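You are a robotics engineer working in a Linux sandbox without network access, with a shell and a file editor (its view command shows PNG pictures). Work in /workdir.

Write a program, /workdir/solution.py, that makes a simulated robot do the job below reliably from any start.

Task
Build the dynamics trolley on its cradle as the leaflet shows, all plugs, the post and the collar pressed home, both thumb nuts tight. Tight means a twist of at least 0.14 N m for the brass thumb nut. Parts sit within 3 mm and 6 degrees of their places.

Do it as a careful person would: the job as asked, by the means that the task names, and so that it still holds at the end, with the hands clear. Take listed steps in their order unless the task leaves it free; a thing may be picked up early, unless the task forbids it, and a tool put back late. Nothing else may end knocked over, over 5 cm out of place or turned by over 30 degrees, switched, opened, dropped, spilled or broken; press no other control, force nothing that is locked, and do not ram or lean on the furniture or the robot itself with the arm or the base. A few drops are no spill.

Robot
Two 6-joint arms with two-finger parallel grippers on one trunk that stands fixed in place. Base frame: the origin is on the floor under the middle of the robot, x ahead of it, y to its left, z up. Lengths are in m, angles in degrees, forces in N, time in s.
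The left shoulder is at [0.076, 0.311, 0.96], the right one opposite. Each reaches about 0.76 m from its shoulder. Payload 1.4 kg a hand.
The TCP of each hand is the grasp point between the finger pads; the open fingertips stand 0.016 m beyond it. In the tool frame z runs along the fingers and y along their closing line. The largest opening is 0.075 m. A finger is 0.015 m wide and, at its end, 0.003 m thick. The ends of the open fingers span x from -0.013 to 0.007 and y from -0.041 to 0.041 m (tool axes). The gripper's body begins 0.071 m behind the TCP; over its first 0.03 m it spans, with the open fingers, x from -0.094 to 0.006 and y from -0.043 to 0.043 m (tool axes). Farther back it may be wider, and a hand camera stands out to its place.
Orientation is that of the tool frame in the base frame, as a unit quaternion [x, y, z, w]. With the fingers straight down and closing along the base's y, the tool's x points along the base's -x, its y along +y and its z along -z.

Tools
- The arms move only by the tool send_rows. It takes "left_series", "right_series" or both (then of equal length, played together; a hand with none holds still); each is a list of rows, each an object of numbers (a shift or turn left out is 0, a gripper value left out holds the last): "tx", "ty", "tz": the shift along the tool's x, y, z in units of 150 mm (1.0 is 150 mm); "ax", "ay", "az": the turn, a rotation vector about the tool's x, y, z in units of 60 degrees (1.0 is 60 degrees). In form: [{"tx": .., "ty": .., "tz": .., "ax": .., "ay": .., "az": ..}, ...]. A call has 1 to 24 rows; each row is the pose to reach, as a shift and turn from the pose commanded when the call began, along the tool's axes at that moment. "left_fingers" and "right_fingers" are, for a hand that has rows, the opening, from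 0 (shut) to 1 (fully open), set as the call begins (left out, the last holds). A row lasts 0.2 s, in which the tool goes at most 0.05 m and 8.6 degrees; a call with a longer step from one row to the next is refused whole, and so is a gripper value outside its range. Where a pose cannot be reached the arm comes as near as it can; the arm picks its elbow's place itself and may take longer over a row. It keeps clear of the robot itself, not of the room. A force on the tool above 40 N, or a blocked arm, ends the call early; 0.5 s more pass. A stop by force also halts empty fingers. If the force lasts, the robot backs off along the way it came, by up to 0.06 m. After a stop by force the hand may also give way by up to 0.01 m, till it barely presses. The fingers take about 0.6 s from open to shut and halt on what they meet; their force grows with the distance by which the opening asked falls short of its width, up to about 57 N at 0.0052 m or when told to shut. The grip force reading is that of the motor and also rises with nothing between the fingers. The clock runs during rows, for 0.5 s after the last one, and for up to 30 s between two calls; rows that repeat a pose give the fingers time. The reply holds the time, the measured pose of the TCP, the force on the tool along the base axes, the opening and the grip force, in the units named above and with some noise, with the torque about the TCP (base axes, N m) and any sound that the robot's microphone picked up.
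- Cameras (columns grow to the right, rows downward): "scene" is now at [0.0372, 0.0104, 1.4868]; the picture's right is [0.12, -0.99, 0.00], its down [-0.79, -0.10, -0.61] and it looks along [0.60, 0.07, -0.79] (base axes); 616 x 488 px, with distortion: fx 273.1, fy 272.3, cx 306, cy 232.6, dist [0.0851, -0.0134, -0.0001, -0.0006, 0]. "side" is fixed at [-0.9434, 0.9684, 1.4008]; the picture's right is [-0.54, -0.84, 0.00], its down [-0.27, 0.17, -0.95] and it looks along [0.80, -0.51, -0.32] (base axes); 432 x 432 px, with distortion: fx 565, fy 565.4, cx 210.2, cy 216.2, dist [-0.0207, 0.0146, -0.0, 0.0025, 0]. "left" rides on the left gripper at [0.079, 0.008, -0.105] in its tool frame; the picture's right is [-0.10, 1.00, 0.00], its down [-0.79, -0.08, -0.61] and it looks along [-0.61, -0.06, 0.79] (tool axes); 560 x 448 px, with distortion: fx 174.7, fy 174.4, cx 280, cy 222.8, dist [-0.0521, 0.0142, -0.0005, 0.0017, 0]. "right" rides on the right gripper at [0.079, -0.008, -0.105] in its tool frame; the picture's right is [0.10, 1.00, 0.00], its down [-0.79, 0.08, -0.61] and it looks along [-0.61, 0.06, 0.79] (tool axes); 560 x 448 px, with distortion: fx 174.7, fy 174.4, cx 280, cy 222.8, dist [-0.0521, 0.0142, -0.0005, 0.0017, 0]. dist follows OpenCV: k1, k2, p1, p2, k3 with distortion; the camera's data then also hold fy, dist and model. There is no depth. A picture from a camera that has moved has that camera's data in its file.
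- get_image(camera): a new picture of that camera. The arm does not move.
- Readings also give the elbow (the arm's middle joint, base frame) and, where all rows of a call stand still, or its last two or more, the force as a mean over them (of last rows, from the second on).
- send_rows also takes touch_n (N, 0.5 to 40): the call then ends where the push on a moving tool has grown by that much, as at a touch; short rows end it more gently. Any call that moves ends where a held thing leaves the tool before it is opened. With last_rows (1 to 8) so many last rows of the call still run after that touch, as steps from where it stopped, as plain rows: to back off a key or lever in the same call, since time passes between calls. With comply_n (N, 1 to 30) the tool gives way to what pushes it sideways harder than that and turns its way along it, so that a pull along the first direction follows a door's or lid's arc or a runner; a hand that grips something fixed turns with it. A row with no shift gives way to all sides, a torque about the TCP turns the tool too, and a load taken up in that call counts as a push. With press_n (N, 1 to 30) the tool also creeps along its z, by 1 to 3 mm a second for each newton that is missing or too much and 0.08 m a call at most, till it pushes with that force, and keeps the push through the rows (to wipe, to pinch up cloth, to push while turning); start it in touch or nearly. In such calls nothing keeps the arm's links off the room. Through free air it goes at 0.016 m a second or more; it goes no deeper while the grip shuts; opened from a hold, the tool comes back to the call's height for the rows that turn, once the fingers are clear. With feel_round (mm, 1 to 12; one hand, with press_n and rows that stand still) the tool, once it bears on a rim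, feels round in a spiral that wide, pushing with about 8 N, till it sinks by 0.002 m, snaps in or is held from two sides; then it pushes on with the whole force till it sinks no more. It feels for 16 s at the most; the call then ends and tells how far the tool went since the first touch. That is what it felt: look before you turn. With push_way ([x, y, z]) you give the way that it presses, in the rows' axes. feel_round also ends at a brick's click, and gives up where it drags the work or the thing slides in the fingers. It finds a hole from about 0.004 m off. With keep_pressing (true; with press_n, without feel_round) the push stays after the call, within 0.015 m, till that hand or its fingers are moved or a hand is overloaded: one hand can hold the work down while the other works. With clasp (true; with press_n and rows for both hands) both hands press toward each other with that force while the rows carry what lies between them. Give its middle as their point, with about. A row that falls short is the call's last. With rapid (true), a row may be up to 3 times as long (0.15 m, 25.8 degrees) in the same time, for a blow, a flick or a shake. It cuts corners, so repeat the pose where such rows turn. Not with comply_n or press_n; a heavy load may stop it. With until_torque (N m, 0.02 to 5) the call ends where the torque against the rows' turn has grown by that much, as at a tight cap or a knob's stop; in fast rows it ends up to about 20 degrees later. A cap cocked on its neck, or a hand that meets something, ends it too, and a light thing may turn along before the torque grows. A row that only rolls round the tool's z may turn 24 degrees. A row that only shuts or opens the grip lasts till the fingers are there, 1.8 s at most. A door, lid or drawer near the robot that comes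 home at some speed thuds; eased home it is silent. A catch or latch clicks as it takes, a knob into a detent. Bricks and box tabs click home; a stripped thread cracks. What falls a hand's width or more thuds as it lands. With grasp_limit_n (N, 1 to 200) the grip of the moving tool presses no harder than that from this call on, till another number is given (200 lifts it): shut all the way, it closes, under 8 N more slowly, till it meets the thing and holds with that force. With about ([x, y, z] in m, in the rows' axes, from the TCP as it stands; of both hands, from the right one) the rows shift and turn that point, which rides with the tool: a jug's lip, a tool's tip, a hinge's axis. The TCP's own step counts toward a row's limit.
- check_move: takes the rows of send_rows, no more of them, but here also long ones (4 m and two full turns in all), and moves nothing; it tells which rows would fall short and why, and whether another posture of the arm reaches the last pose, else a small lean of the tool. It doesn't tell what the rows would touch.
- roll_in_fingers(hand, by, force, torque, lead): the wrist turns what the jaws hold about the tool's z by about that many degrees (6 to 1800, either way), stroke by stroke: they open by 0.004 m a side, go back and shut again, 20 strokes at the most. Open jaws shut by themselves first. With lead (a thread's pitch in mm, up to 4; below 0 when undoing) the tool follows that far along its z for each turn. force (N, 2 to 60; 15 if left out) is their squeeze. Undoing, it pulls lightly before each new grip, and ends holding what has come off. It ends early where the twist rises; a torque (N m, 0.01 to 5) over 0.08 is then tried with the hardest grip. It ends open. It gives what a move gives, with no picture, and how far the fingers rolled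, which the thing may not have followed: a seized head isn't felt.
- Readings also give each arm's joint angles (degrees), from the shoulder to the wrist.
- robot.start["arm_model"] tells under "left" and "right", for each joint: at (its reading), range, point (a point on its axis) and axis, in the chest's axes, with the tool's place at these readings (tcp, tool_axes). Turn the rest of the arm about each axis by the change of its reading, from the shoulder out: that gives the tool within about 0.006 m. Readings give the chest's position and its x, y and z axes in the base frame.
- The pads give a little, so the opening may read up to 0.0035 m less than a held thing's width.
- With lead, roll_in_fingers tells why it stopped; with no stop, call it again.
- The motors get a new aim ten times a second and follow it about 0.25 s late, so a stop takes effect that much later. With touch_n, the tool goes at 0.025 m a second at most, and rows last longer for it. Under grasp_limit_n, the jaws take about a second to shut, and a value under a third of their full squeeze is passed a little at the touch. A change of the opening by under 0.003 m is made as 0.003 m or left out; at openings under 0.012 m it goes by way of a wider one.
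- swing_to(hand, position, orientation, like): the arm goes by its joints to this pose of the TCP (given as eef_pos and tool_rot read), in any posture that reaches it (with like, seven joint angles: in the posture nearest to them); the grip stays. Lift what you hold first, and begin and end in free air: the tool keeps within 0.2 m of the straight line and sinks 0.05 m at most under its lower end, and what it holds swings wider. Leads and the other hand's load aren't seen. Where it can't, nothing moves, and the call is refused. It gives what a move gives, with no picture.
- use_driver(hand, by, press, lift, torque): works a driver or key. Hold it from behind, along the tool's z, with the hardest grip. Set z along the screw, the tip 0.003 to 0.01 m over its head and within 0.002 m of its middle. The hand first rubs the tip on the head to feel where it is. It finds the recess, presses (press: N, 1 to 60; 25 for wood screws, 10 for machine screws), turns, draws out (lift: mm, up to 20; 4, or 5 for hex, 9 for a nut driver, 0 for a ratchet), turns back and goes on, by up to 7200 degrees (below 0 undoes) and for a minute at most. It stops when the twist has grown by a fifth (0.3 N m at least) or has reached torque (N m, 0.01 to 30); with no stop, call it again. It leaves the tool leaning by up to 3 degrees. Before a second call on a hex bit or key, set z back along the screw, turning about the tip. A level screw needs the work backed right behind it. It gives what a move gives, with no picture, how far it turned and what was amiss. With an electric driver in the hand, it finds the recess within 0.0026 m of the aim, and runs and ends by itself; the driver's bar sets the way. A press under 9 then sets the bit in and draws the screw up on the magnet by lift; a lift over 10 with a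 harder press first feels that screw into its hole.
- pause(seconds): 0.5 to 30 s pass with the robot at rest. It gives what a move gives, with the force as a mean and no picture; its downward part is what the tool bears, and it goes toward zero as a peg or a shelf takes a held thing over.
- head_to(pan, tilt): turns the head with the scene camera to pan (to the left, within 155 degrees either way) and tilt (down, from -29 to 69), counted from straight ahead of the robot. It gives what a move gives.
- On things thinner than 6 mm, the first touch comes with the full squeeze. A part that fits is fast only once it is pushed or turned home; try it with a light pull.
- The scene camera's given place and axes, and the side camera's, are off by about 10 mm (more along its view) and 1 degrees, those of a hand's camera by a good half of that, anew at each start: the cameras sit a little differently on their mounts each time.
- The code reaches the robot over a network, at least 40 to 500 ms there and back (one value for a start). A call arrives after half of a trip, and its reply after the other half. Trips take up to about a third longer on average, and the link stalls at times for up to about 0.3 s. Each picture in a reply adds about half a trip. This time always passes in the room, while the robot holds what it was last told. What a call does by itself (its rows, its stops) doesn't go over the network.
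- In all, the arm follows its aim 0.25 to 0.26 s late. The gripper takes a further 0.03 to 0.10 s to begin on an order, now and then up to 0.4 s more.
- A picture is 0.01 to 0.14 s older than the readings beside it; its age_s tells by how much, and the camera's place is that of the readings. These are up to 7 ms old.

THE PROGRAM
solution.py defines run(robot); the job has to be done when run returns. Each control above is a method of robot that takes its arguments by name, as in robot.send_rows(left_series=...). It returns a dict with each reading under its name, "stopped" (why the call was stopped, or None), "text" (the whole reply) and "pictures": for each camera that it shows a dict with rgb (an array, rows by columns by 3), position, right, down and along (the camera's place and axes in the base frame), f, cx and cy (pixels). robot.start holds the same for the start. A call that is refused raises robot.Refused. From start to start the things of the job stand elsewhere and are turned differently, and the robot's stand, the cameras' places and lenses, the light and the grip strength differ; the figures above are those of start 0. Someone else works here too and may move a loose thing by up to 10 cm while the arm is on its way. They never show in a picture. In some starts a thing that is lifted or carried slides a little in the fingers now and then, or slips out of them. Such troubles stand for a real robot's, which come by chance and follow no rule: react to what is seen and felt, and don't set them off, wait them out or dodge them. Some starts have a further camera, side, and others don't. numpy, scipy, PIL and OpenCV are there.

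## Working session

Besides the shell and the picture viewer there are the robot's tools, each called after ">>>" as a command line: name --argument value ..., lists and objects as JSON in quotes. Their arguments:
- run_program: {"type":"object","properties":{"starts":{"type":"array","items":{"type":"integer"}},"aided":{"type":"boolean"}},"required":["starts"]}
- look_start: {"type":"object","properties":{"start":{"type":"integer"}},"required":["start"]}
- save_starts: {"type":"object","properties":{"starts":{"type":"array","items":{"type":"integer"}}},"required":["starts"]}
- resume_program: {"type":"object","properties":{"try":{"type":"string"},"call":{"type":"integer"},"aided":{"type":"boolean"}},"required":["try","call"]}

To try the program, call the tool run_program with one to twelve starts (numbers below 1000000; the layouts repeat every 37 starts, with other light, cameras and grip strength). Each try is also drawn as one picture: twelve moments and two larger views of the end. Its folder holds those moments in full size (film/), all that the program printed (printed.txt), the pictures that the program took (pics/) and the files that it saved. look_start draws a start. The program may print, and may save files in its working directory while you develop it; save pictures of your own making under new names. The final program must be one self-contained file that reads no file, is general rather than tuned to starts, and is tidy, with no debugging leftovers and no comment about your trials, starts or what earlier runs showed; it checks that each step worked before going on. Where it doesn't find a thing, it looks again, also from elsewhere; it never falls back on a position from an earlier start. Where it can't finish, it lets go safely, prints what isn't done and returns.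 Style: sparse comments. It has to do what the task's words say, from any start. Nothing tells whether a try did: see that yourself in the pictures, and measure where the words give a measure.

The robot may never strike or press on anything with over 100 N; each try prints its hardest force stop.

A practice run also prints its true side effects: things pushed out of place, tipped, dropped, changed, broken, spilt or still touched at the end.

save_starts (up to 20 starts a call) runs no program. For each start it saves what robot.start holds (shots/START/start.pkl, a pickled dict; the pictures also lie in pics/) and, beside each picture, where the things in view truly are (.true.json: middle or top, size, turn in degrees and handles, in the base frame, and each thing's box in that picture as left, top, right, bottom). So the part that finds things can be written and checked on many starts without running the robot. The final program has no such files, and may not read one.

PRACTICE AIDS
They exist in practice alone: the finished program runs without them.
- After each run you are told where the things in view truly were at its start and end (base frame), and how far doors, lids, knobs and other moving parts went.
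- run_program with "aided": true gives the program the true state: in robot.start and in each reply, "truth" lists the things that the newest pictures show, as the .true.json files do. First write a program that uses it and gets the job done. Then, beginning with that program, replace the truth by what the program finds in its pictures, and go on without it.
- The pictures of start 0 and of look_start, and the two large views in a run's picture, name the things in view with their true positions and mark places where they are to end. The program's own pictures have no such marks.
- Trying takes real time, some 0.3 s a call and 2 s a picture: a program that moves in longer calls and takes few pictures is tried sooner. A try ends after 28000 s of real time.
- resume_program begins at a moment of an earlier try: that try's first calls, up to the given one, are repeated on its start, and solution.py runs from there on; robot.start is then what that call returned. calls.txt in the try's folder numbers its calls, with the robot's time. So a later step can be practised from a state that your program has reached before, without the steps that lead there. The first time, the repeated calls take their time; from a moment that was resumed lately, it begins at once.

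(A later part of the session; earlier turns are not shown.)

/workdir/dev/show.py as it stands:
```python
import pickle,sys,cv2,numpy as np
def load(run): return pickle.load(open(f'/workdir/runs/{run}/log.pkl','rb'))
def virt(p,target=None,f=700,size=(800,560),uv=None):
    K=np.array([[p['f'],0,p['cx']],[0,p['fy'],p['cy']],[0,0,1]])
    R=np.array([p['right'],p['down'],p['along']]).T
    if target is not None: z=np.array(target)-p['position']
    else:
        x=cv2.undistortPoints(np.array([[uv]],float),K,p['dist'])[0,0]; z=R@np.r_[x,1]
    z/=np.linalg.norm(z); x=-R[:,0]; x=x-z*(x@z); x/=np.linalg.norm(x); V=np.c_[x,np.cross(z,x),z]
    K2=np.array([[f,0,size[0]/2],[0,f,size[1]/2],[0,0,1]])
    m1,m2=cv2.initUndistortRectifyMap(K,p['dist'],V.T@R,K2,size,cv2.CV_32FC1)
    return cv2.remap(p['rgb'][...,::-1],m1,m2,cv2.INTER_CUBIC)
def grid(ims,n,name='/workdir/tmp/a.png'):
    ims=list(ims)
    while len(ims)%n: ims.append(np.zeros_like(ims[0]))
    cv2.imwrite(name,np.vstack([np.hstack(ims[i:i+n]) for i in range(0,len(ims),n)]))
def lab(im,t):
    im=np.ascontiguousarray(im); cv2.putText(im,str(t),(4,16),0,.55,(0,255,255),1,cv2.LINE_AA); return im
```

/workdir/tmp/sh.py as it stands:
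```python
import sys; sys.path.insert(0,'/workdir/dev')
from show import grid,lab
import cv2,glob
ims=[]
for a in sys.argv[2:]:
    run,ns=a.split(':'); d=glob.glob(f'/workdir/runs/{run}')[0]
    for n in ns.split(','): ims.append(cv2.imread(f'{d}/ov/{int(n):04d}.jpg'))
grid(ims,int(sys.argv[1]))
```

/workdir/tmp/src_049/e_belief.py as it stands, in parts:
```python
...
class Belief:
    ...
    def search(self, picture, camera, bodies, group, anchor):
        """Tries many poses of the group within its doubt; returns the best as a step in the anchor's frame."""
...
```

View /workdir/tmp/a.png

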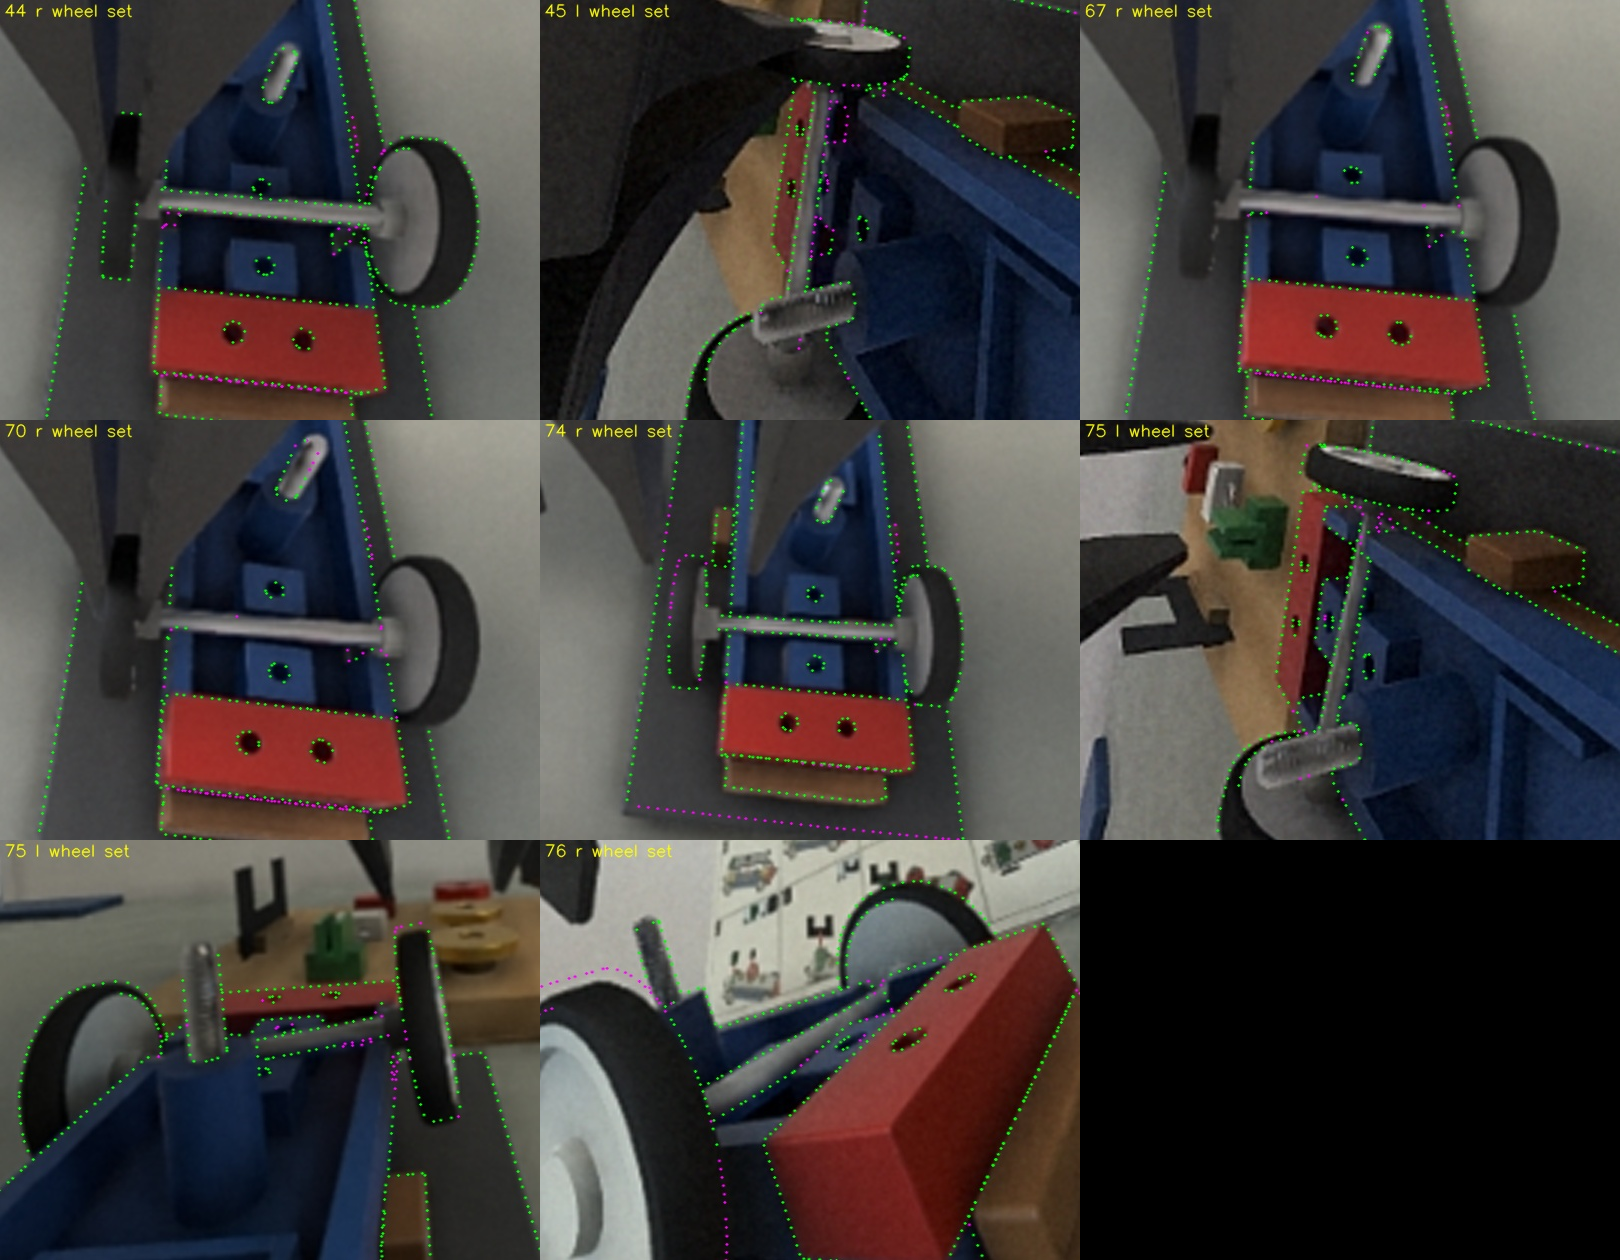

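```bash
cd /workdir && cat src/i_plan.py
```

```text
Grip = collections.namedtuple('Grip', 'hand pose width')
Grips = collections.namedtuple('Grips', 'poses widths costs plain overhangs')
PAD = np.array([(x, 0, z) for x in np.arange(-9.7, 5.6) for z in np.arange(-9.5, 16) if x > -4.5 - (16 - z)])
TIPS = np.array([(-4.7, 0, 16), (5.8, 0, 16)])
PLAY = 7.0


def make_grips(kind):
    """Tool poses in the part's frame with their widths and with costs that grow as the hold gets poorer.

    plain marks a thinned choice; overhangs tell how far beside a plug's pins the pads bear."""
    grips = []
    for frame, half, axes in kind.holds:
        for k, degrees, flip in itertools.product(map('xyz'.index, axes), range(0, 360, 10), BOTH):
            closing = flip * np.eye(3)[k]
            ahead = turn(np.eye(3)[k], degrees)[:3, :3] @ np.eye(3)[k - 1]
            facing = np.eye(4)
            facing[:3, :3] = np.c_[np.cross(closing, ahead), closing, ahead]
            reach = np.abs(ahead) @ half
            depths = np.arange(min(reach + 2.5, 13), max(3 - reach, -13), -0.5)
            points = hand_points('left', 2 * half[k] + 4)
            points = points[(points[:, 2] > -25) | (np.arange(len(points)) % 5 == 0)]
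            for aside in (1, -2, -5, 4) if len(depths) else ():
                tools = facing @ np.array([at(aside, 0, depth - 16) for depth in depths])
                deepest = bisect.bisect(tools, False, key=lambda T: kind.bulk.distance(apply(frame @ T, points), 3).min() > 1.2)
                for n, T in enumerate(tools[deepest::5 if reach < 9 else 7]):
                    pad = apply(T, PAD)
                    pad = pad[(np.abs(pad) <= np.maximum(half, 2.5)).all(1)]
                    if len(pad) >= 17 and kind.bulk.distance(apply(frame @ T, points), 3).min() > 1.2:
                        middle = apply(frame, pad.mean(0))
                        lever = np.cross(middle - kind.shape.centre, frame[:3, k]) * (1, 1, 1 if kind.flips else 0.3)
                        cost = 70 / len(pad) + 0.025 * norm(lever) + 0.05 * abs(aside - 1)
                        plain = degrees % 30 == 0 and aside == 1 and n % 2 == 0
                        grips.append((frame @ T, 2 * half[k], cost, plain, norm(np.maximum(np.abs(middle[:2]) - kind.row, 0))))
    return Grips(*map(np.array, zip(*grips)))


def unlikeness(poses, others):
    """About how far, in mm, the pads lie apart in two poses of the tool."""
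    return (np.abs(poses - others) * (25, 25, 25, 1)).max((-2, -1))


def stand_off(part, grip, back=-EZ):
    """How far the hand has to back away from a grip, along a direction in its own frame, to be clear of the part."""
    points = hand_points(grip.hand.name, 0)
    return next((d for d in range(18, 75, 4) if part.shape.distance(apply(grip.pose, points + d * back), 4).min() >= 4), 75)


class Stand:
    """How well a hand, with each of some grips, gets at a part in a given pose."""

    def __init__(self, cell, hand, part, pose, grips, widths, lift, strain, rocked=False):
        self.cell, self.hand, self.part, self.widths = cell, hand, part, widths
        self.lifts = np.array([at(z=z) for z in np.arange(0, lift + 8, 8.0)])
        self.tools = pose @ part.kind.same @ grips[:, None]
        room = np.minimum(hand.room(self.tools), hand.room(self.lifts[-1] @ self.tools))
        for x, y in itertools.product(BOTH, BOTH) if rocked and part.kind.corner.any() else ():
            room = np.minimum(room, hand.room(self.lifts[-1] @ pose @ part.kind.rocked(x, y) @ inv(pose) @ self.tools) + 3)
        lean = np.degrees(np.arccos(np.clip(-self.tools[..., 2, 2], -1, 1)))
        q = np.nan_to_num(np.degrees(hand.joints(self.tools)))
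        # A leaning tool and a stretched arm both make the hand soft and clumsy.
        costs = strain * ((lean / 40) ** 2 + 0.006 * np.maximum(60 - q[..., 2], 0) ** 2) + np.abs(q[..., 5]) / 300
        costs += 0.12 * np.maximum(16 - room, 0) + np.maximum(5 - room, 0)
        self.costs, self.room = np.where((room > -2) & (lean < 82), costs, np.inf), room
        i, s = np.nonzero(self.costs < np.inf)
        if len(i):
            gaps = cell.gaps(self.tools[i, s], hand_points(hand.name, widths[i] + PLAY, False), 5, [part])
            self.costs[i, s] += np.where(gaps > 0, 0.1 * (5 - gaps), np.inf)
        self.checked = np.zeros(self.costs.shape, bool)

    def best(self, i):
        """The cost and the tool's pose for one grip, after a close check of the clearance."""
        while True:
            s = self.costs[i].argmin()
            if self.checked[i, s] or self.costs[i, s] == np.inf:
                return self.costs[i, s], self.tools[i, s]
            points = hand_points(self.hand.name, self.widths[i] + PLAY)
            gap = self.cell.gaps(self.lifts @ self.tools[i, s], points, 5, [self.part]).min()
            self.costs[i, s] += 0.1 * (5 - gap) ** 2 + 6 * max(1.3 - gap, 0) if gap > 0 else np.inf
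            self.checked[i, s] = True

    def choice(self, extra, count):
        """The best grips here, no two alike."""
        found = []
        for i in np.argsort(self.costs.min(1) + extra):
            if len(found) >= count or self.costs[i].min() == np.inf:
                break
            if (unlikeness(self.tools[found, 0], self.tools[i, 0]) > 5.5).all() and self.best(i)[0] < np.inf:
                found.append(i)
        return found


class Planner(Finder):
    """Chooses the grips that bring a part to its seat, from hand to hand if need be."""

    HANDOVER = 3.0

    def plan(self, part, holding=None, whim=0.0):
        """Returns a cost and the grips in turn. holding is the grip in which the part already is; whim varies the choice."""
        kind, seat = part.kind, part.carrier.pose @ part.place
        poses, widths, costs, plain, overhangs = kind.grips
        costs = costs + whim * self.belief.random.random(len(costs))
        for pose in part.failed:
            costs += unlikeness(poses[:, None], kind.same @ pose).min(1) < 9
        if holding:
            poses, widths = np.r_[poses, [holding.pose]], np.r_[widths, holding.width]
            costs, plain, overhangs = np.r_[costs, 0], np.r_[plain, False], np.r_[overhangs, 0]
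        strain = 1.5 if kind.pressed else 1.0
        seats = {h: Stand(self, h, part, seat, poses, widths, part.travel + 10, strain, True) for h in self.hands}
        for stand in seats.values():
            stand.costs += 0.12 * overhangs[:, None]
        queue, order, starts, best = [], itertools.count(), {}, (np.inf, None)
        if holding:
            best = seats[holding.hand].best(len(poses) - 1)[0], [holding]
            starts[holding.hand] = [(0.0, len(poses) - 1, holding)]
        for hand in () if holding else self.hands:
            pick = Stand(self, hand, part, part.pose, poses, widths, 24, 0.5)

            def start(i):
                cost, tool = pick.best(i)
                return cost + costs[i], i, Grip(hand, inv(part.pose) @ tool, widths[i])

            floor = pick.costs.min(1) + seats[hand].costs.min(1) + costs
            for i in np.argsort(floor):
                if floor[i] < best[0] and start(i)[0] + seats[hand].best(i)[0] < best[0]:
                    best = start(i)[0] + seats[hand].best(i)[0], [start(i)[2]]
            if best[0] > self.HANDOVER + 2:
                starts[hand] = [start(i) for i in pick.choice(costs, 70)]
        if best[0] < self.HANDOVER + 2:
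            return best
        ends = {h: seats[h].choice(costs - 0.12 * overhangs, 90) for h in self.hands}
        least = {h: min([seats[h].best(i)[0] + costs[i] for i in ends[h]], default=np.inf) for h in self.hands}
        rest = {h: self.HANDOVER + min(least[self.other(h)], least[h] + self.HANDOVER + 0.4) for h in self.hands}
        for hand, options in starts.items():
            for cost, i, grip in options:
                heapq.heappush(queue, (cost + rest[hand], next(order), cost, i, [grip], False))
        middle = np.flatnonzero(plain & (costs < 1.6))
        same = kind.same[::2] if kind.round else kind.same
        done = set()
        while queue and queue[0][0] < best[0]:
            _, _, cost, i, chain, last = heapq.heappop(queue)
            grip = chain[-1]
            if not last and ((grip.hand, i) in done or len(done) >= 150):
                continue
            if len(chain) > 1 and (self.hands_gap(*chain[-2:]) < 2.5 or self.meeting(part, *chain[-2:]) is None):
                continue
            if last:
                return cost, chain
            done.add((grip.hand, i))
            taker = self.other(grip.hand)
            others = np.union1d(middle if len(chain) < 3 else [], ends[taker]).astype(int)
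            tools = same @ poses[others, None]
            gaps = self.rough_gaps(grip, taker, tools, widths[others])
            for n, j in enumerate(others):
                for s in np.argsort(-gaps[n])[:3]:
                    if gaps[n, s] > 2.5:
                        total = cost + self.HANDOVER + costs[j] + 0.15 * (8 - gaps[n, s])
                        longer = chain + [Grip(taker, tools[n, s], widths[j])]
                        if j in ends[taker]:
                            whole = total + seats[taker].best(j)[0]
                            heapq.heappush(queue, (whole, next(order), whole, j, longer, True))
                        if len(chain) < 3:
                            heapq.heappush(queue, (total + rest[taker], next(order), total, j, longer, False))
        return best

    @staticmethod
    def rough_gaps(grip, taker, tools, widths):
        """Distances between a hand that grips and the other hand at many poses."""
        gaps = np.full(tools.shape[:2], -1.0)
        n, s = np.nonzero(tools[..., :3, 2] @ grip.pose[:3, 2] < 0.6)
        shape = hand_shape(grip.hand.name, round(grip.width + PLAY / 2))
        for fine, stride in ((False, 1), (True, 7)):
            if len(n):
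                points = hand_points(taker.name, widths[n] + PLAY / 2, fine)[:, ::stride]
                gaps[n, s] = shape.distance(apply(inv(grip.pose) @ tools[n, s], points), 8).min(1)
                n, s = n[gaps[n, s] > 2.5], s[gaps[n, s] > 2.5]
        return gaps

    @staticmethod
    def hands_gap(first, second):
        """The least distance between two hands on one part, as either opens and backs away."""
        backing, least = np.array([at(z=-z) for z in (0, 10, 22, 40)]), 8
        for one, two in ((first, second), (second, first)):
            points = apply(inv(one.pose) @ two.pose @ backing, hand_points(two.hand.name, two.width + PLAY))
            least = min(least, hand_shape(one.hand.name, round(one.width)).distance(points, 8).min())
            if least < 2.5:
                break
        return least

    def meeting(self, part, giver, taker, spare=10):
        """A pose of the part over the free table at which both hands hold it at ease, or None."""
        random = np.random.default_rng(1)
        poses = np.tile(np.eye(4), (2500, 1, 1))
        poses[:, :3, :3] = Rotation.random(len(poses), random).as_matrix()
        poses[:, :3, 3] = random.uniform((-170, -60, 130), (-100, 60, 260), (len(poses), 3)) + self.cradle.pose[:3, 3] * (1, 0.5, 1)
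        room = np.minimum(giver.hand.room(poses @ giver.pose), taker.hand.room(poses @ taker.pose))
        good = np.flatnonzero(room > spare)
        poses, room = poses[good], room[good]
        for grip in (giver, taker) if len(good) else ():
            room = np.minimum(room, grip.hand.room(poses @ grip.pose @ at(z=-25 - stand_off(part, grip))))
        for k in np.argsort(0.05 * poses[:, 2, 3] - np.minimum(room, 28))[:25]:
            tools = [poses[k] @ grip.pose for grip in (giver, taker)]
            free = min(self.gaps(T, hand_points(grip.hand.name, 75), 25, [part]) for T, grip in zip(tools, (giver, taker)))
            joints = giver.hand.joints(tools[0]), taker.hand.joints(tools[1])
            if room[k] > spare and free >= 15 + spare and self.arms_gap(giver.hand, *joints, 30, links_only=True) >= 10 + spare:
                return poses[k]
        return None
```

```bash
cd /workdir && python3 - <<'E'
import glob,re,numpy as np,collections
D=collections.defaultdict(list)
for f in sorted(glob.glob('runs/0[234]*/log.txt')):
    if int(f[5:8])<28: continue
    for l in open(f):
        m=re.search(r'REVIEW (.*?) (-?\d\.\d+) \[(.*?)\](\d+)',l)
        if m: D[m[1]].append((float(m[3].split()[2]),int(m[4]),round(np.hypot(*map(float,m[3].split()[:2])),1),float(m[2]),f[5:8]+f[13:-8]))
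for k,v in D.items():
    print(k,len(v),np.percentile([a[0] for a in v],[5,50,90]).round(1),sorted(v)[-7:])
E
sed -n '/DONE 9/,/#1720/p' runs/049_start343/log.txt | cut -c1-170 | head -150
```

```text
wheel set 106 [-1.4  0.   0.5] [(0.6, 1, np.float64(0.4), 0.67, '028t44'), (0.6, 1, np.float64(0.7), 0.51, '049t343'), (0.6, 1, np.float64(1.4), 0.6, '037t189'), (0.8, 1, np.float64(0.2), 0.49, '033t144'), (2.9, 7, np.float64(3.2), 0.64, '028t70'), (3.0, 6, np.float64(3.4), 0.66, '049t338'), (3.2, 7, np.float64(1.3), 0.62, '049t344')]
ballast 53 [-1.1 -0.5 -0.1] [(-0.1, 1, np.float64(0.9), 0.64, '037t220'), (-0.1, 2, np.float64(0.2), 0.57, '049t342'), (-0.0, 1, np.float64(1.1), 0.69, '049t339'), (0.1, 3, np.float64(2.0), 0.43, '049t338'), (0.3, 3, np.float64(1.4), 0.62, '037t219'), (1.1, 8, np.float64(0.4), 0.53, '028t57'), (1.6, 10, np.float64(1.1), 0.59, '037t205')]
buffer 6 [0.2 2.6 3.8] [(-0.1, 2, np.float64(0.4), 0.76, '028t38'), (1.1, 3, np.float64(0.1), 0.77, '033t120'), (1.9, 1, np.float64(1.5), 0.6, '049t335'), (3.2, 3, np.float64(0.5), 0.43, '036t153'), (3.3, 1, np.float64(0.9), 0.78, '049t337'), (4.3, 5, np.float64(4.0), 0.69, '033t120')]
deck 54 [-0.6 -0.2  0.1] [(0.1, 0, np.float64(0.8), 0.67, '049t341'), (0.1, 0, np.float64(1.2), 0.6, '037t202'), (0.2, 0, np.float64(1.7), 0.7, '049t334'), (0.2, 1, np.float64(0.5), 0.6, '028t54'), (0.2, 1, np.float64(1.4), 0.64, '033t125'), (0.3, 1, np.float64(1.0), 0.73, '048t308'), (0.4, 0, np.float64(0.2), 0.79, '036t155')]
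nut 95 [-0.7 -0.3  0. ] [(-0.0, 3, np.float64(0.6), 0.69, '036t153'), (0.0, 5, np.float64(0.3), 0.59, '037t208'), (0.1, 1, np.float64(1.0), 0.57, '028t38'), (0.1, 2, np.float64(0.3), 0.66, '036t156'), (0.1, 2, np.float64(0.5), 0.72, '033t117'), (0.2, 0, np.float64(0.2), 0.63, '028t44'), (0.3, 2, np.float64(1.2), 0.6, '028t38')]
brass mass 85 [-0.2  0.3  0.7] [(0.7, 5, np.float64(0.4), 0.59, '037t205'), (0.8, 1, np.float64(0.2), 0.56, '036t164'), (0.8, 1, np.float64(0.5), 0.7, '036t148'), (0.9, 1, np.float64(1.2), 0.59, '037t220'), (1.0, 1, np.float64(0.2), 0.59, '028t41'), (1.0, 3, np.float64(0.9), 0.66, '049t344'), (1.2, 5, np.float64(0.3), 0.6, '036t153')]
red mass 42 [0.3 0.6 1. ] [(0.9, 1, np.float64(0.8), 0.7, '049t340'), (0.9, 2, np.float64(0.7), 0.67, '028t54'), (1.0, 1, np.float64(0.6), 0.72, '028t44'), (1.0, 1, np.float64(1.2), 0.68, '036t164'), (1.1, 0, np.float64(0.7), 0.66, '033t120'), (1.2, 1, np.float64(0.7), 0.75, '036t159'), (1.3, 1, np.float64(0.9), 0.71, '049t342')]
card 40 [0.1 0.5 0.7] [(0.6, 2, np.float64(0.3), 0.83, '028t57'), (0.6, 2, np.float64(0.4), 0.62, '033t113'), (0.7, 0, np.float64(1.2), 0.74, '037t208'), (0.7, 2, np.float64(0.3), 0.52, '036t159'), (0.8, 1, np.float64(0.9), 0.7, '049t336'), (1.6, 2, np.float64(1.1), 0.51, '049t344'), (1.8, 6, np.float64(0.2), 0.74, '049t344')]
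tow eye 16 [-1.5  1.8  4.8] [(3.0, 5, np.float64(0.8), 0.76, '037t205'), (3.0, 5, np.float64(2.7), 0.54, '049t344'), (3.5, 7, np.float64(2.2), 0.48, '033t120'), (4.2, 7, np.float64(1.1), 0.65, '049t336'), (4.4, 3, np.float64(1.1), 0.67, '028t44'), (5.1, 15, np.float64(3.2), 0.66, '036t151'), (7.6, 4, np.float64(2.5), 0.68, '037t197')]
keeper 34 [0.4 3.1 4. ] [(3.8, 4, np.float64(1.8), 0.69, '049t344'), (3.8, 5, np.float64(1.1), 0.67, '049t338'), (3.9, 5, np.float64(1.7), 0.6, '049t338'), (4.0, 3, np.float64(2.0), 0.74, '049t338'), (4.1, 1, np.float64(0.4), 0.68, '033t117'), (4.1, 1, np.float64(2.0), 0.59, '049t340'), (4.8, 5, np.float64(0.2), 0.56, '028t43')]
clip 4 [0.4 0.8 1.5] [(0.4, 1, np.float64(1.7), 0.81, '035t113'), (0.6, 1, np.float64(2.5), 0.77, '033t113'), (1.0, 1, np.float64(0.6), 0.79, '037t219'), (1.7, 1, np.float64(0.8), 0.75, '033t132')]
post 8 [0.3 3.1 7.2] [(0.8, 12, np.float64(0.3), 0.59, '049t343'), (1.8, 12, np.float64(3.1), -0.09, '049t343'), (1.8, 12, np.float64(3.1), 0.07, '049t343'), (4.4, 2, np.float64(1.0), 0.59, '048t317'), (6.8, 3, np.float64(2.5), 0.46, '034t125'), (7.1, 2, np.float64(2.4), 0.41, '033t125'), (7.3, 1, np.float64(1.9), 0.06, '049t343')]
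#1218 1988s DONE 9 nut cpu 114
#1221 1995s PLAN post 2.2 [('r', 11, 29)] 1s
#1223 2000s   look r board 0.69 post 0.31
#1225 2002s   look r board 0.70 post 0.34
#1231 2010s   closed 10.8/11.2 [-0.2 0.2 -0.2][0.1 -0.1 0.1]
#1232 2010s   look r board 0.70 post 0.41
#1239 2026s   locate rl 0.34 moved [-4.1 4.3 -2.0][-1.8 -1.8 0.1] T? 
#1240 2030s   ready [-0.4 10.4 34.4]2 T? F[6 4 -1]
#1241 2032s   sunk [-4.8 7.7 8.4]1 T? F[-2 -2 4]
#1244 2035s   sunk [-7.5 5.9 13.1]1 T? F[2 1 -1]
#1247 2036s   locate rl 0.19 moved [0.2 0.1 0.5][0.5 0.0 -0.1] T? 
#1254 2046s   settle 1.16 in 6
#1254 2046s   ready [0.9 -0.0 17.0]0 T? F[-2 -1 -2]
#1255 2047s   sunk [-0.3 -1.1 10.0]1 T? F[-4 -3 0]
#1268 2061s   swept 13 [-3.6 1.8 10.2]1 T? F[1 1 1]
#1270 2062s   gauge inf [-4.6 2.1 8.4]1 T? F[-1 -2 10]
#1270 2062s ENTER post False [-4.6 2.1 8.4]1 T? F[-1 -2 10] lean 31
#1271 2064s   sunk [-5.0 0.8 12.5]1 T? F[4 3 -0]
#1278 2072s   settle 3.15 in 6
#1278 2072s   ready [-0.6 -1.0 15.5]0 T? F[1 1 0]
#1279 2073s   sunk [-1.7 -2.0 9.7]0 T? F[-2 -2 1]
#1292 2087s   swept 13 [-3.6 -0.5 9.4]0 T? F[-0 0 1]
#1294 2089s   gauge inf [-4.5 -0.4 7.9]1 T? F[1 1 11]
#1294 2089s ENTER post False [-4.5 -0.4 7.9]1 T? F[1 1 11] lean 32
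#1295 2091s   sunk [-4.6 -2.0 15.7]0 T? F[5 4 -1]
#1299 2095s   ready [1.2 0.6 19.2]1 T? F[-2 -1 -1]
#1300 2096s   sunk [-0.7 -0.8 9.2]0 T? F[-0 0 2]
#1313 2110s   swept 13 [-2.1 -0.3 9.1]1 T? F[-2 -1 0]
#1315 2112s   gauge inf [-2.9 0.0 7.3]1 T? F[0 1 11]
#1315 2112s ENTER post False [-2.9 0.0 7.3]1 T? F[0 1 11] lean 32
#1316 2114s   sunk [-3.9 -2.3 13.8]1 T? F[3 2 -0]
#1317 2115s   ready [1.3 1.0 18.7]1 T? F[0 0 -1]
#1318 2116s   sunk [1.3 -0.2 8.8]0 T? F[-5 -5 0]
#1330 2129s   swept 12 [-0.9 1.0 8.5]1 T? F[0 1 1]
#1332 2130s   gauge inf [-1.7 1.1 6.6]1 T? F[-3 -2 9]
#1332 2130s ENTER post False [-1.7 1.1 6.6]1 T? F[-3 -2 9] lean 31
#1333 2132s   sunk [-5.2 -2.4 9.8]2 T? F[1 2 -2]
#1336 2134s   locate rl 0.29 moved [-0.2 0.1 -0.7][0.0 -0.1 0.2] T? 
#1337 2137s   ready [-2.3 4.6 17.0]0 T? F[6 5 -1]
#1338 2138s   sunk [-4.0 2.4 6.3]1 T? F[-4 -4 2]
#1341 2141s   sunk [-4.7 -0.5 15.2]1 T? F[6 4 -1]
#1347 2148s   ready [1.3 0.6 18.2]1 T? F[1 1 -0]
#1348 2149s   sunk [-0.1 -0.6 10.6]1 T? F[-3 -2 2]
#1359 2161s   swept 11 [-3.4 0.1 10.1]1 T? F[-1 0 1]
#1361 2162s   gauge inf [-4.3 0.6 8.4]1 T? F[-0 0 9]
#1361 2162s ENTER post False [-4.3 0.6 8.4]1 T? F[-0 0 9] lean 32
#1362 2164s   sunk [-7.0 -4.0 13.1]1 T? F[3 3 -2]
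#1365 2168s   ready [1.4 0.8 18.0]1 T? F[-2 -1 -1]
#1366 2169s   sunk [-0.5 0.4 10.1]1 T? F[-3 -2 1]
#1379 2183s   swept 13 [-2.9 2.2 9.8]1 T? F[2 1 2]
#1381 2184s   gauge inf [-4.0 2.6 8.0]1 T? F[2 0 11]
#1381 2184s ENTER post False [-4.0 2.6 8.0]1 T? F[2 0 11] lean 32
#1382 2186s   sunk [-6.5 -1.7 13.1]1 T? F[4 3 -1]
#1389 2194s   ready [1.4 0.9 18.6]1 T? F[-2 -2 -0]
#1390 2195s   sunk [-0.2 -0.8 9.4]1 T? F[-5 -3 1]
#1402 2208s   swept 12 [2.5 -5.1 10.0]1 T? F[-1 -0 3]
#1404 2209s   gauge 10.7 [2.2 -5.3 7.9]1 T? F[2 2 11]
#1404 2209s ENTER post True [2.2 -5.3 7.9]1 T? F[2 2 11] lean 32
#1407 2219s   press [0 0 -11] [5.6 -3.4 5.5]1 T? F[0 -0 17] [0 -0 17]
#1408 2220s   press [0 0 -15] [3.5 -5.7 2.1]0 T? F[-1 -1 21] [-1 -1 21]
#1409 2221s   press [-2 2 -15] [0.2 -1.9 2.1]0 T? F[2 -2 22] [2 -2 22]
#1410 2223s   press [2 -2 -15] [5.0 -7.7 1.8]0 T? F[-5 2 20] [-5 2 20]
#1413 2225s   gauge inf [10.4 -1.8 11.0]2 T? F[-2 -2 -0]
#1414 2225s   locate r 0.40 moved [0.2 -1.4 -1.1][-1.7 -1.1 -0.2] T? 
#1414 2225s DRAW OUT post
#1416 2229s TROUBLE Trouble the post has come out of its seat press_home2463<press_home2915<insert2249<bring2703<fit2776<act2925
Fitting the post, attempt 1: the post has come out of its seat.
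#1418 2232s PLAN post 1.1 [('r', 11, 33)] 0s
#1423 2240s   locate rl 0.28 moved [1.2 -1.3 -0.3][-3.8 -3.7 -0.5] T? 
#1424 2244s   ready [0.2 6.8 34.0]2 T? F[5 4 -1]
#1425 2246s   sunk [-4.9 3.1 8.9]0 T? F[-1 -1 2]
#1428 2250s   sunk [-5.3 0.6 14.9]1 T? F[4 5 -1]
#1431 2251s   locate rl 0.31 moved [0.4 -0.2 -1.6][-1.4 -1.6 -0.4] T? 
#1432 2254s   ready [-3.9 4.2 17.5]0 T? F[4 4 -1]
#1433 2255s   sunk [-6.0 2.8 9.9]0 T? F[-1 -1 2]
#1436 2259s   sunk [-7.3 -1.0 17.2]0 T? F[5 4 -1]
#1441 2264s   ready [1.3 0.6 19.2]1 T? F[-3 -3 -2]
#1442 2266s   sunk [0.2 -0.2 11.3]0 T? F[-4 -3 1]
#1457 2282s   swept 15 [-2.9 2.9 11.6]0 T? F[0 2 2]
#1459 2283s   gauge inf [-3.6 3.0 9.5]1 T? F[-1 -1 12]
#1459 2283s ENTER post False [-3.6 3.0 9.5]1 T? F[-1 -1 12] lean 41
#1460 2285s   sunk [-4.2 0.9 15.0]1 T? F[4 2 -2]
#1467 2293s   ready [0.7 0.3 17.5]1 T? F[0 1 -0]
#1468 2294s   sunk [-0.5 -0.8 11.3]0 T? F[-3 -1 4]
#1481 2308s   swept 13 [-1.6 1.3 12.1]0 T? F[2 2 1]
#1483 2310s   gauge inf [-2.6 1.5 9.9]0 T? F[-0 1 9]
#1483 2310s ENTER post False [-2.6 1.5 9.9]0 T? F[-0 1 9] lean 42
#1484 2312s   sunk [-4.2 -1.1 13.8]0 T? F[3 3 -2]
#1487 2316s   ready [1.4 1.1 18.8]1 T? F[3 4 -1]
#1488 2317s   sunk [-0.5 -0.3 11.7]1 T? F[-1 -2 3]
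#1504 2334s   swept 16 [0.2 -1.3 12.1]0 T? F[1 2 1]
#1506 2336s   gauge 12.8 [-0.6 -1.4 10.0]0 T? F[-1 1 9]
#1506 2336s ENTER post False [-0.6 -1.4 10.0]0 T? F[-1 1 9] lean 41
#1507 2338s   sunk [-1.7 -4.4 15.8]0 T? F[5 3 -2]
#1511 2342s   ready [1.0 0.4 18.2]1 T? F[2 1 -1]
#1512 2344s   sunk [0.1 -0.8 11.6]0 T? F[-3 -4 3]
#1527 2359s   swept 15 [-2.9 2.6 12.0]0 T? F[0 1 1]
#1529 2361s   gauge inf [-3.8 2.7 10.2]0 T? F[-1 -0 9]
#1529 2361s ENTER post False [-3.8 2.7 10.2]0 T? F[-1 -0 9] lean 42
#1530 2363s   sunk [-4.1 0.3 15.1]0 T? F[4 3 -2]
#1533 2364s   locate rl 0.32 moved [0.3 -0.3 -1.3][-0.3 -0.2 -0.0] T? 
#1534 2368s   ready [-2.9 2.9 16.6]0 T? F[4 2 -2]
#1535 2369s   sunk [-3.5 2.1 10.6]0 T? F[-1 -2 4]
#1538 2372s   sunk [-4.7 -1.3 14.4]1 T? F[4 3 -2]
#1542 2377s   ready [1.5 1.0 19.9]1 T? F[-3 -2 -1]
#1543 2378s   sunk [0.4 -0.7 8.8]1 T? F[-3 -2 1]
#1558 2394s   swept 15 [0.6 -1.6 8.3]1 T? F[2 3 -1]
#1560 2395s   gauge 8.5 [-0.3 -1.3 6.1]1 T? F[-1 2 12]
#1560 2395s ENTER post True [-0.3 -1.3 6.1]1 T? F[-1 2 12] lean 41
#1562 2402s   press [0 0 -11] [-2.1 -3.4 3.0]1 T? F[-2 -2 20] [-2 -2 20]
#1563 2403s   press [0 0 -15] [-4.8 -5.1 -1.1]2 T? F[-4 -2 23] [-4 -2 23]
#1564 2404s   press [-2 2 -15] [-8.1 -0.9 -0.7]2 T? F[0 -2 24] [0 -2 24]
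#1565 2405s   press [2 -2 -15] [-3.6 -6.5 -1.1]2 T? F[-2 2 24] [-2 2 24]
#1568 2408s   gauge 8.4 [1.6 0.7 9.2]1 T? F[0 1 0]
#1569 2411s   press [0 0 -19] [-6.5 -6.2 -6.8]2 T? F[-3 -2 26] [-3 -2 26]
#1570 2412s   press [-3 3 -19] [-10.6 -1.5 -7.5]3 T? F[2 -3 28] [2 -3 28]
#1571 2414s   press [3 -3 -19] [-5.4 -7.7 -8.0]2 T? F[-2 2 28] [-2 2 28]
#1572 2415s   press [3 3 -19] [-5.4 -5.9 -7.0]2 T? F[-4 -2 28] [-4 -2 28]
#1573 2416s   press [1 0 -19] [-6.2 -6.1 -7.7]2 T? F[-2 -1 29] [-2 -1 29]
#1574 2417s   press [2 2 -22] [-6.7 -5.9 -8.4]2 T? F[-3 -2 30] [-3 -2 30]
#1575 2418s   press [-0 5 -22] [-10.3 -1.2 -8.2]3 T? F[-1 -6 31] [-1 -6 31]
#1576 2420s   press [5 -1 -22] [-4.8 -7.8 -8.8]2 T? F[-5 2 31] [-5 2 31]
#1577 2421s   press [5 4 -25] [-5.7 -6.2 -9.1]2 T? F[-7 -4 34] [-7 -4 34]
#1580 2424s   locate r 0.32 moved [-0.3 0.6 -0.8][-0.1 0.0 -0.2] T? 
#1580 2424s HOME post False [1.5 1.2 7.3]1 T? F[-3 -2 2]
#1583 2428s   look r cradle 0.45
#1583 2428s   locate r 0.06 moved [0.0 0.0 0.0][0.0 0.0 0.0] T? 
#1583 2428s REVIEW post 0.06 [1.5 1.2 7.3]1 T?
#1583 2428s POKE post
#1587 2442s   look l cradle 0.31 post 0.38
#1592 2448s   settle 1.55 in 4
#1594 2451s   press [0 0 -11] [1.8 1.5 2.5]7 T? [1 2 4]
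#1595 2452s   press [0 0 -15] [1.8 1.5 2.5]7 T? [2 -1 19]
#1596 2454s   press [2 3 -15] [1.8 1.5 2.5]7 T? [2 -5 22]
#1597 2455s   press [-2 -3 -15] [1.8 1.5 2.5]7 T? [5 -0 24]
#1598 2456s   press [0 0 -19] [1.8 1.5 2.5]7 T? [4 -3 28]
#1599 2457s   press [2 3 -19] [1.8 1.5 2.5]7 T? [1 -5 27]
#1600 2458s   press [-2 -3 -19] [1.8 1.5 2.5]7 T? [3 3 26]
#1601 2460s   press [3 -2 -19] [1.8 1.5 2.5]7 T? [-3 1 27]
#1602 2461s   press [-3 2 -19] [1.8 1.5 2.5]7 T? [4 -2 26]
#1603 2462s   press [0 0 -22] [1.8 1.5 2.5]7 T? [3 -2 30]
#1604 2463s   press [2 3 -22] [1.8 1.5 2.5]7 T? [-1 -4 30]
#1605 2464s   press [-2 -3 -22] [1.8 1.5 2.5]7 T? [6 0 30]
#1606 2465s   press [0 0 -25] [1.8 1.5 2.5]7 T? [3 -2 34]
#1607 2466s   press [0 0 -28] [1.8 1.5 2.5]7 T? [2 -3 36]
#1612 2473s   look l cradle 0.52
#1612 2473s   locate l 0.59 moved [1.6 -1.7 -1.5][3.6 3.7 -1.3] T? 
#1612 2473s REVIEW post 0.59 [0.3 0.1 0.8]12 T?
#1612 2473s POKE post
#1614 2478s   look l cradle 0.74 post 0.28
```

```bash
cd /workdir && python3 tmp/sh.py 4 049_start343:1232,1238,1239,1246,1247,1404,1414,1422,1423,1532,1533,1583,1587,1612,1614,1664; sed -n '/#1614/,/#1780/p' runs/049_start343/log.txt | grep -v "  press" | cut -c1-170 | head -60
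```

```text
#1614 2478s   look l cradle 0.74 post 0.28
#1619 2484s   settle 3.29 in 4
#1639 2508s   look l cradle 0.70
#1639 2508s   locate l -0.09 moved [0.0 0.0 0.0][0.0 0.0 0.0] T? 
#1639 2508s REVIEW post -0.09 [2.5 -1.8 1.8]12 T?
#1639 2508s POKE post
#1641 2514s   look l cradle 0.41 post 0.00
#1664 2544s   look l cradle 0.58
#1664 2544s   locate l 0.07 moved [0.0 0.0 0.0][0.0 0.0 0.0] T? 
#1664 2544s REVIEW post 0.07 [2.5 -1.9 1.8]12 T?
#1664 2544s TROUBLE Trouble the post is not home confirm2549<confirm2984<fit2778<act2925
Fitting the post, attempt 2: the post is not home.
#1671 2557s   look l cradle 0.58 post 9.00
#1674 2568s   look l cradle 0.72 post 0.32
#1674 2568s   pins post kept
#1674 2568s PLAN post 1.6 [('l', 11, 20)] 1s
#1676 2572s   look l cradle 0.45 post 0.36
#1678 2575s   look l cradle 0.52 post 0.25
#1684 2583s   settle 8.31 in 4
#1689 2588s   settle 2.88 in 4
#1690 2590s   closed 28.0/11.2 [-3.0 8.2 -2.8][-2.6 -1.0 -0.1]
#1690 2590s TROUBLE Trouble the left fingers do not get to the post close_on1963<close_on2962<grasp1982<pick_up2664<bring2695<fit2776<act2925
Fitting the post, attempt 3: the left fingers do not get to the post.
#1696 2600s   look l cradle 0.75 post 0.73
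#1698 2604s   look l cradle 0.70 post 0.00
#1698 2604s   pins post kept
#1698 2604s PLAN post 2.2 [('l', 11, 34)] 1s
#1700 2609s   look l cradle 0.56 post 0.25
#1702 2611s   look l cradle 0.59 post 0.00
#1708 2619s   closed 0.0/11.2 [1.2 -0.4 -0.6][0.1 0.8 0.1]
#1708 2619s TROUBLE Trouble the left fingers missed the post shut1936<close_on1964<close_on2962<grasp1982<pick_up2664<bring2695<fit2776<act2925
Fitting the post, attempt 4: the left fingers missed the post.
#1719 2640s   look l cradle 0.38
#1722 2648s   look l cradle 0.56
#1724 2652s   look l cradle 0.49
#1724 2652s inspect post [537.8 63.7 758.0] -0.33 [331 -332 782] [0.08 0.64 0.77] T?
#1726 2657s   look l cradle 0.53
#1728 2663s   look l cradle 0.52
#1730 2667s   look l cradle 0.56
#1730 2667s inspect post [470.0 82.0 758.0] -0.15 [415 95 770] [-0.00 0.00 1.00] T?
#1732 2674s   look l cradle 0.74
#1735 2681s   look l cradle 0.40
#1737 2686s   look l cradle 0.62
#1737 2686s inspect post [473.0 40.0 758.0] -0.16 [427 125 770] [0.00 0.00 1.00] T?
#1739 2693s   look l cradle 0.49
#1741 2699s   look l cradle 0.65
#1743 2703s   look l cradle 0.54
#1743 2703s inspect post [488.0 169.0 758.0] -0.35 [492 73 839] [-0.32 0.56 0.77] T?
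#1749 2718s   look l cradle 0.34
#1752 2727s   look l cradle 0.65
#1755 2734s   look l cradle 0.52
#1755 2734s inspect post [641.0 55.0 758.0] -0.42 [556 124 746] [0.19 0.98 0.00] T?
#1757 2740s   look l cradle 0.68
#1759 2744s   look l cradle 0.71
#1762 2751s   look l cradle 0.45
#1762 2751s inspect post [518.0 166.0 758.0] -0.34 [485 203 770] [0.00 0.00 1.00] T?
#1768 2766s   look l cradle 0.28
#1771 2775s   look l cradle 0.13
#1773 2780s   look l cradle 0.49
#1773 2780s inspect post [530.0 49.0 758.0] -0.28 [539 -21 803] [-0.26 0.97 -0.00] T?
```

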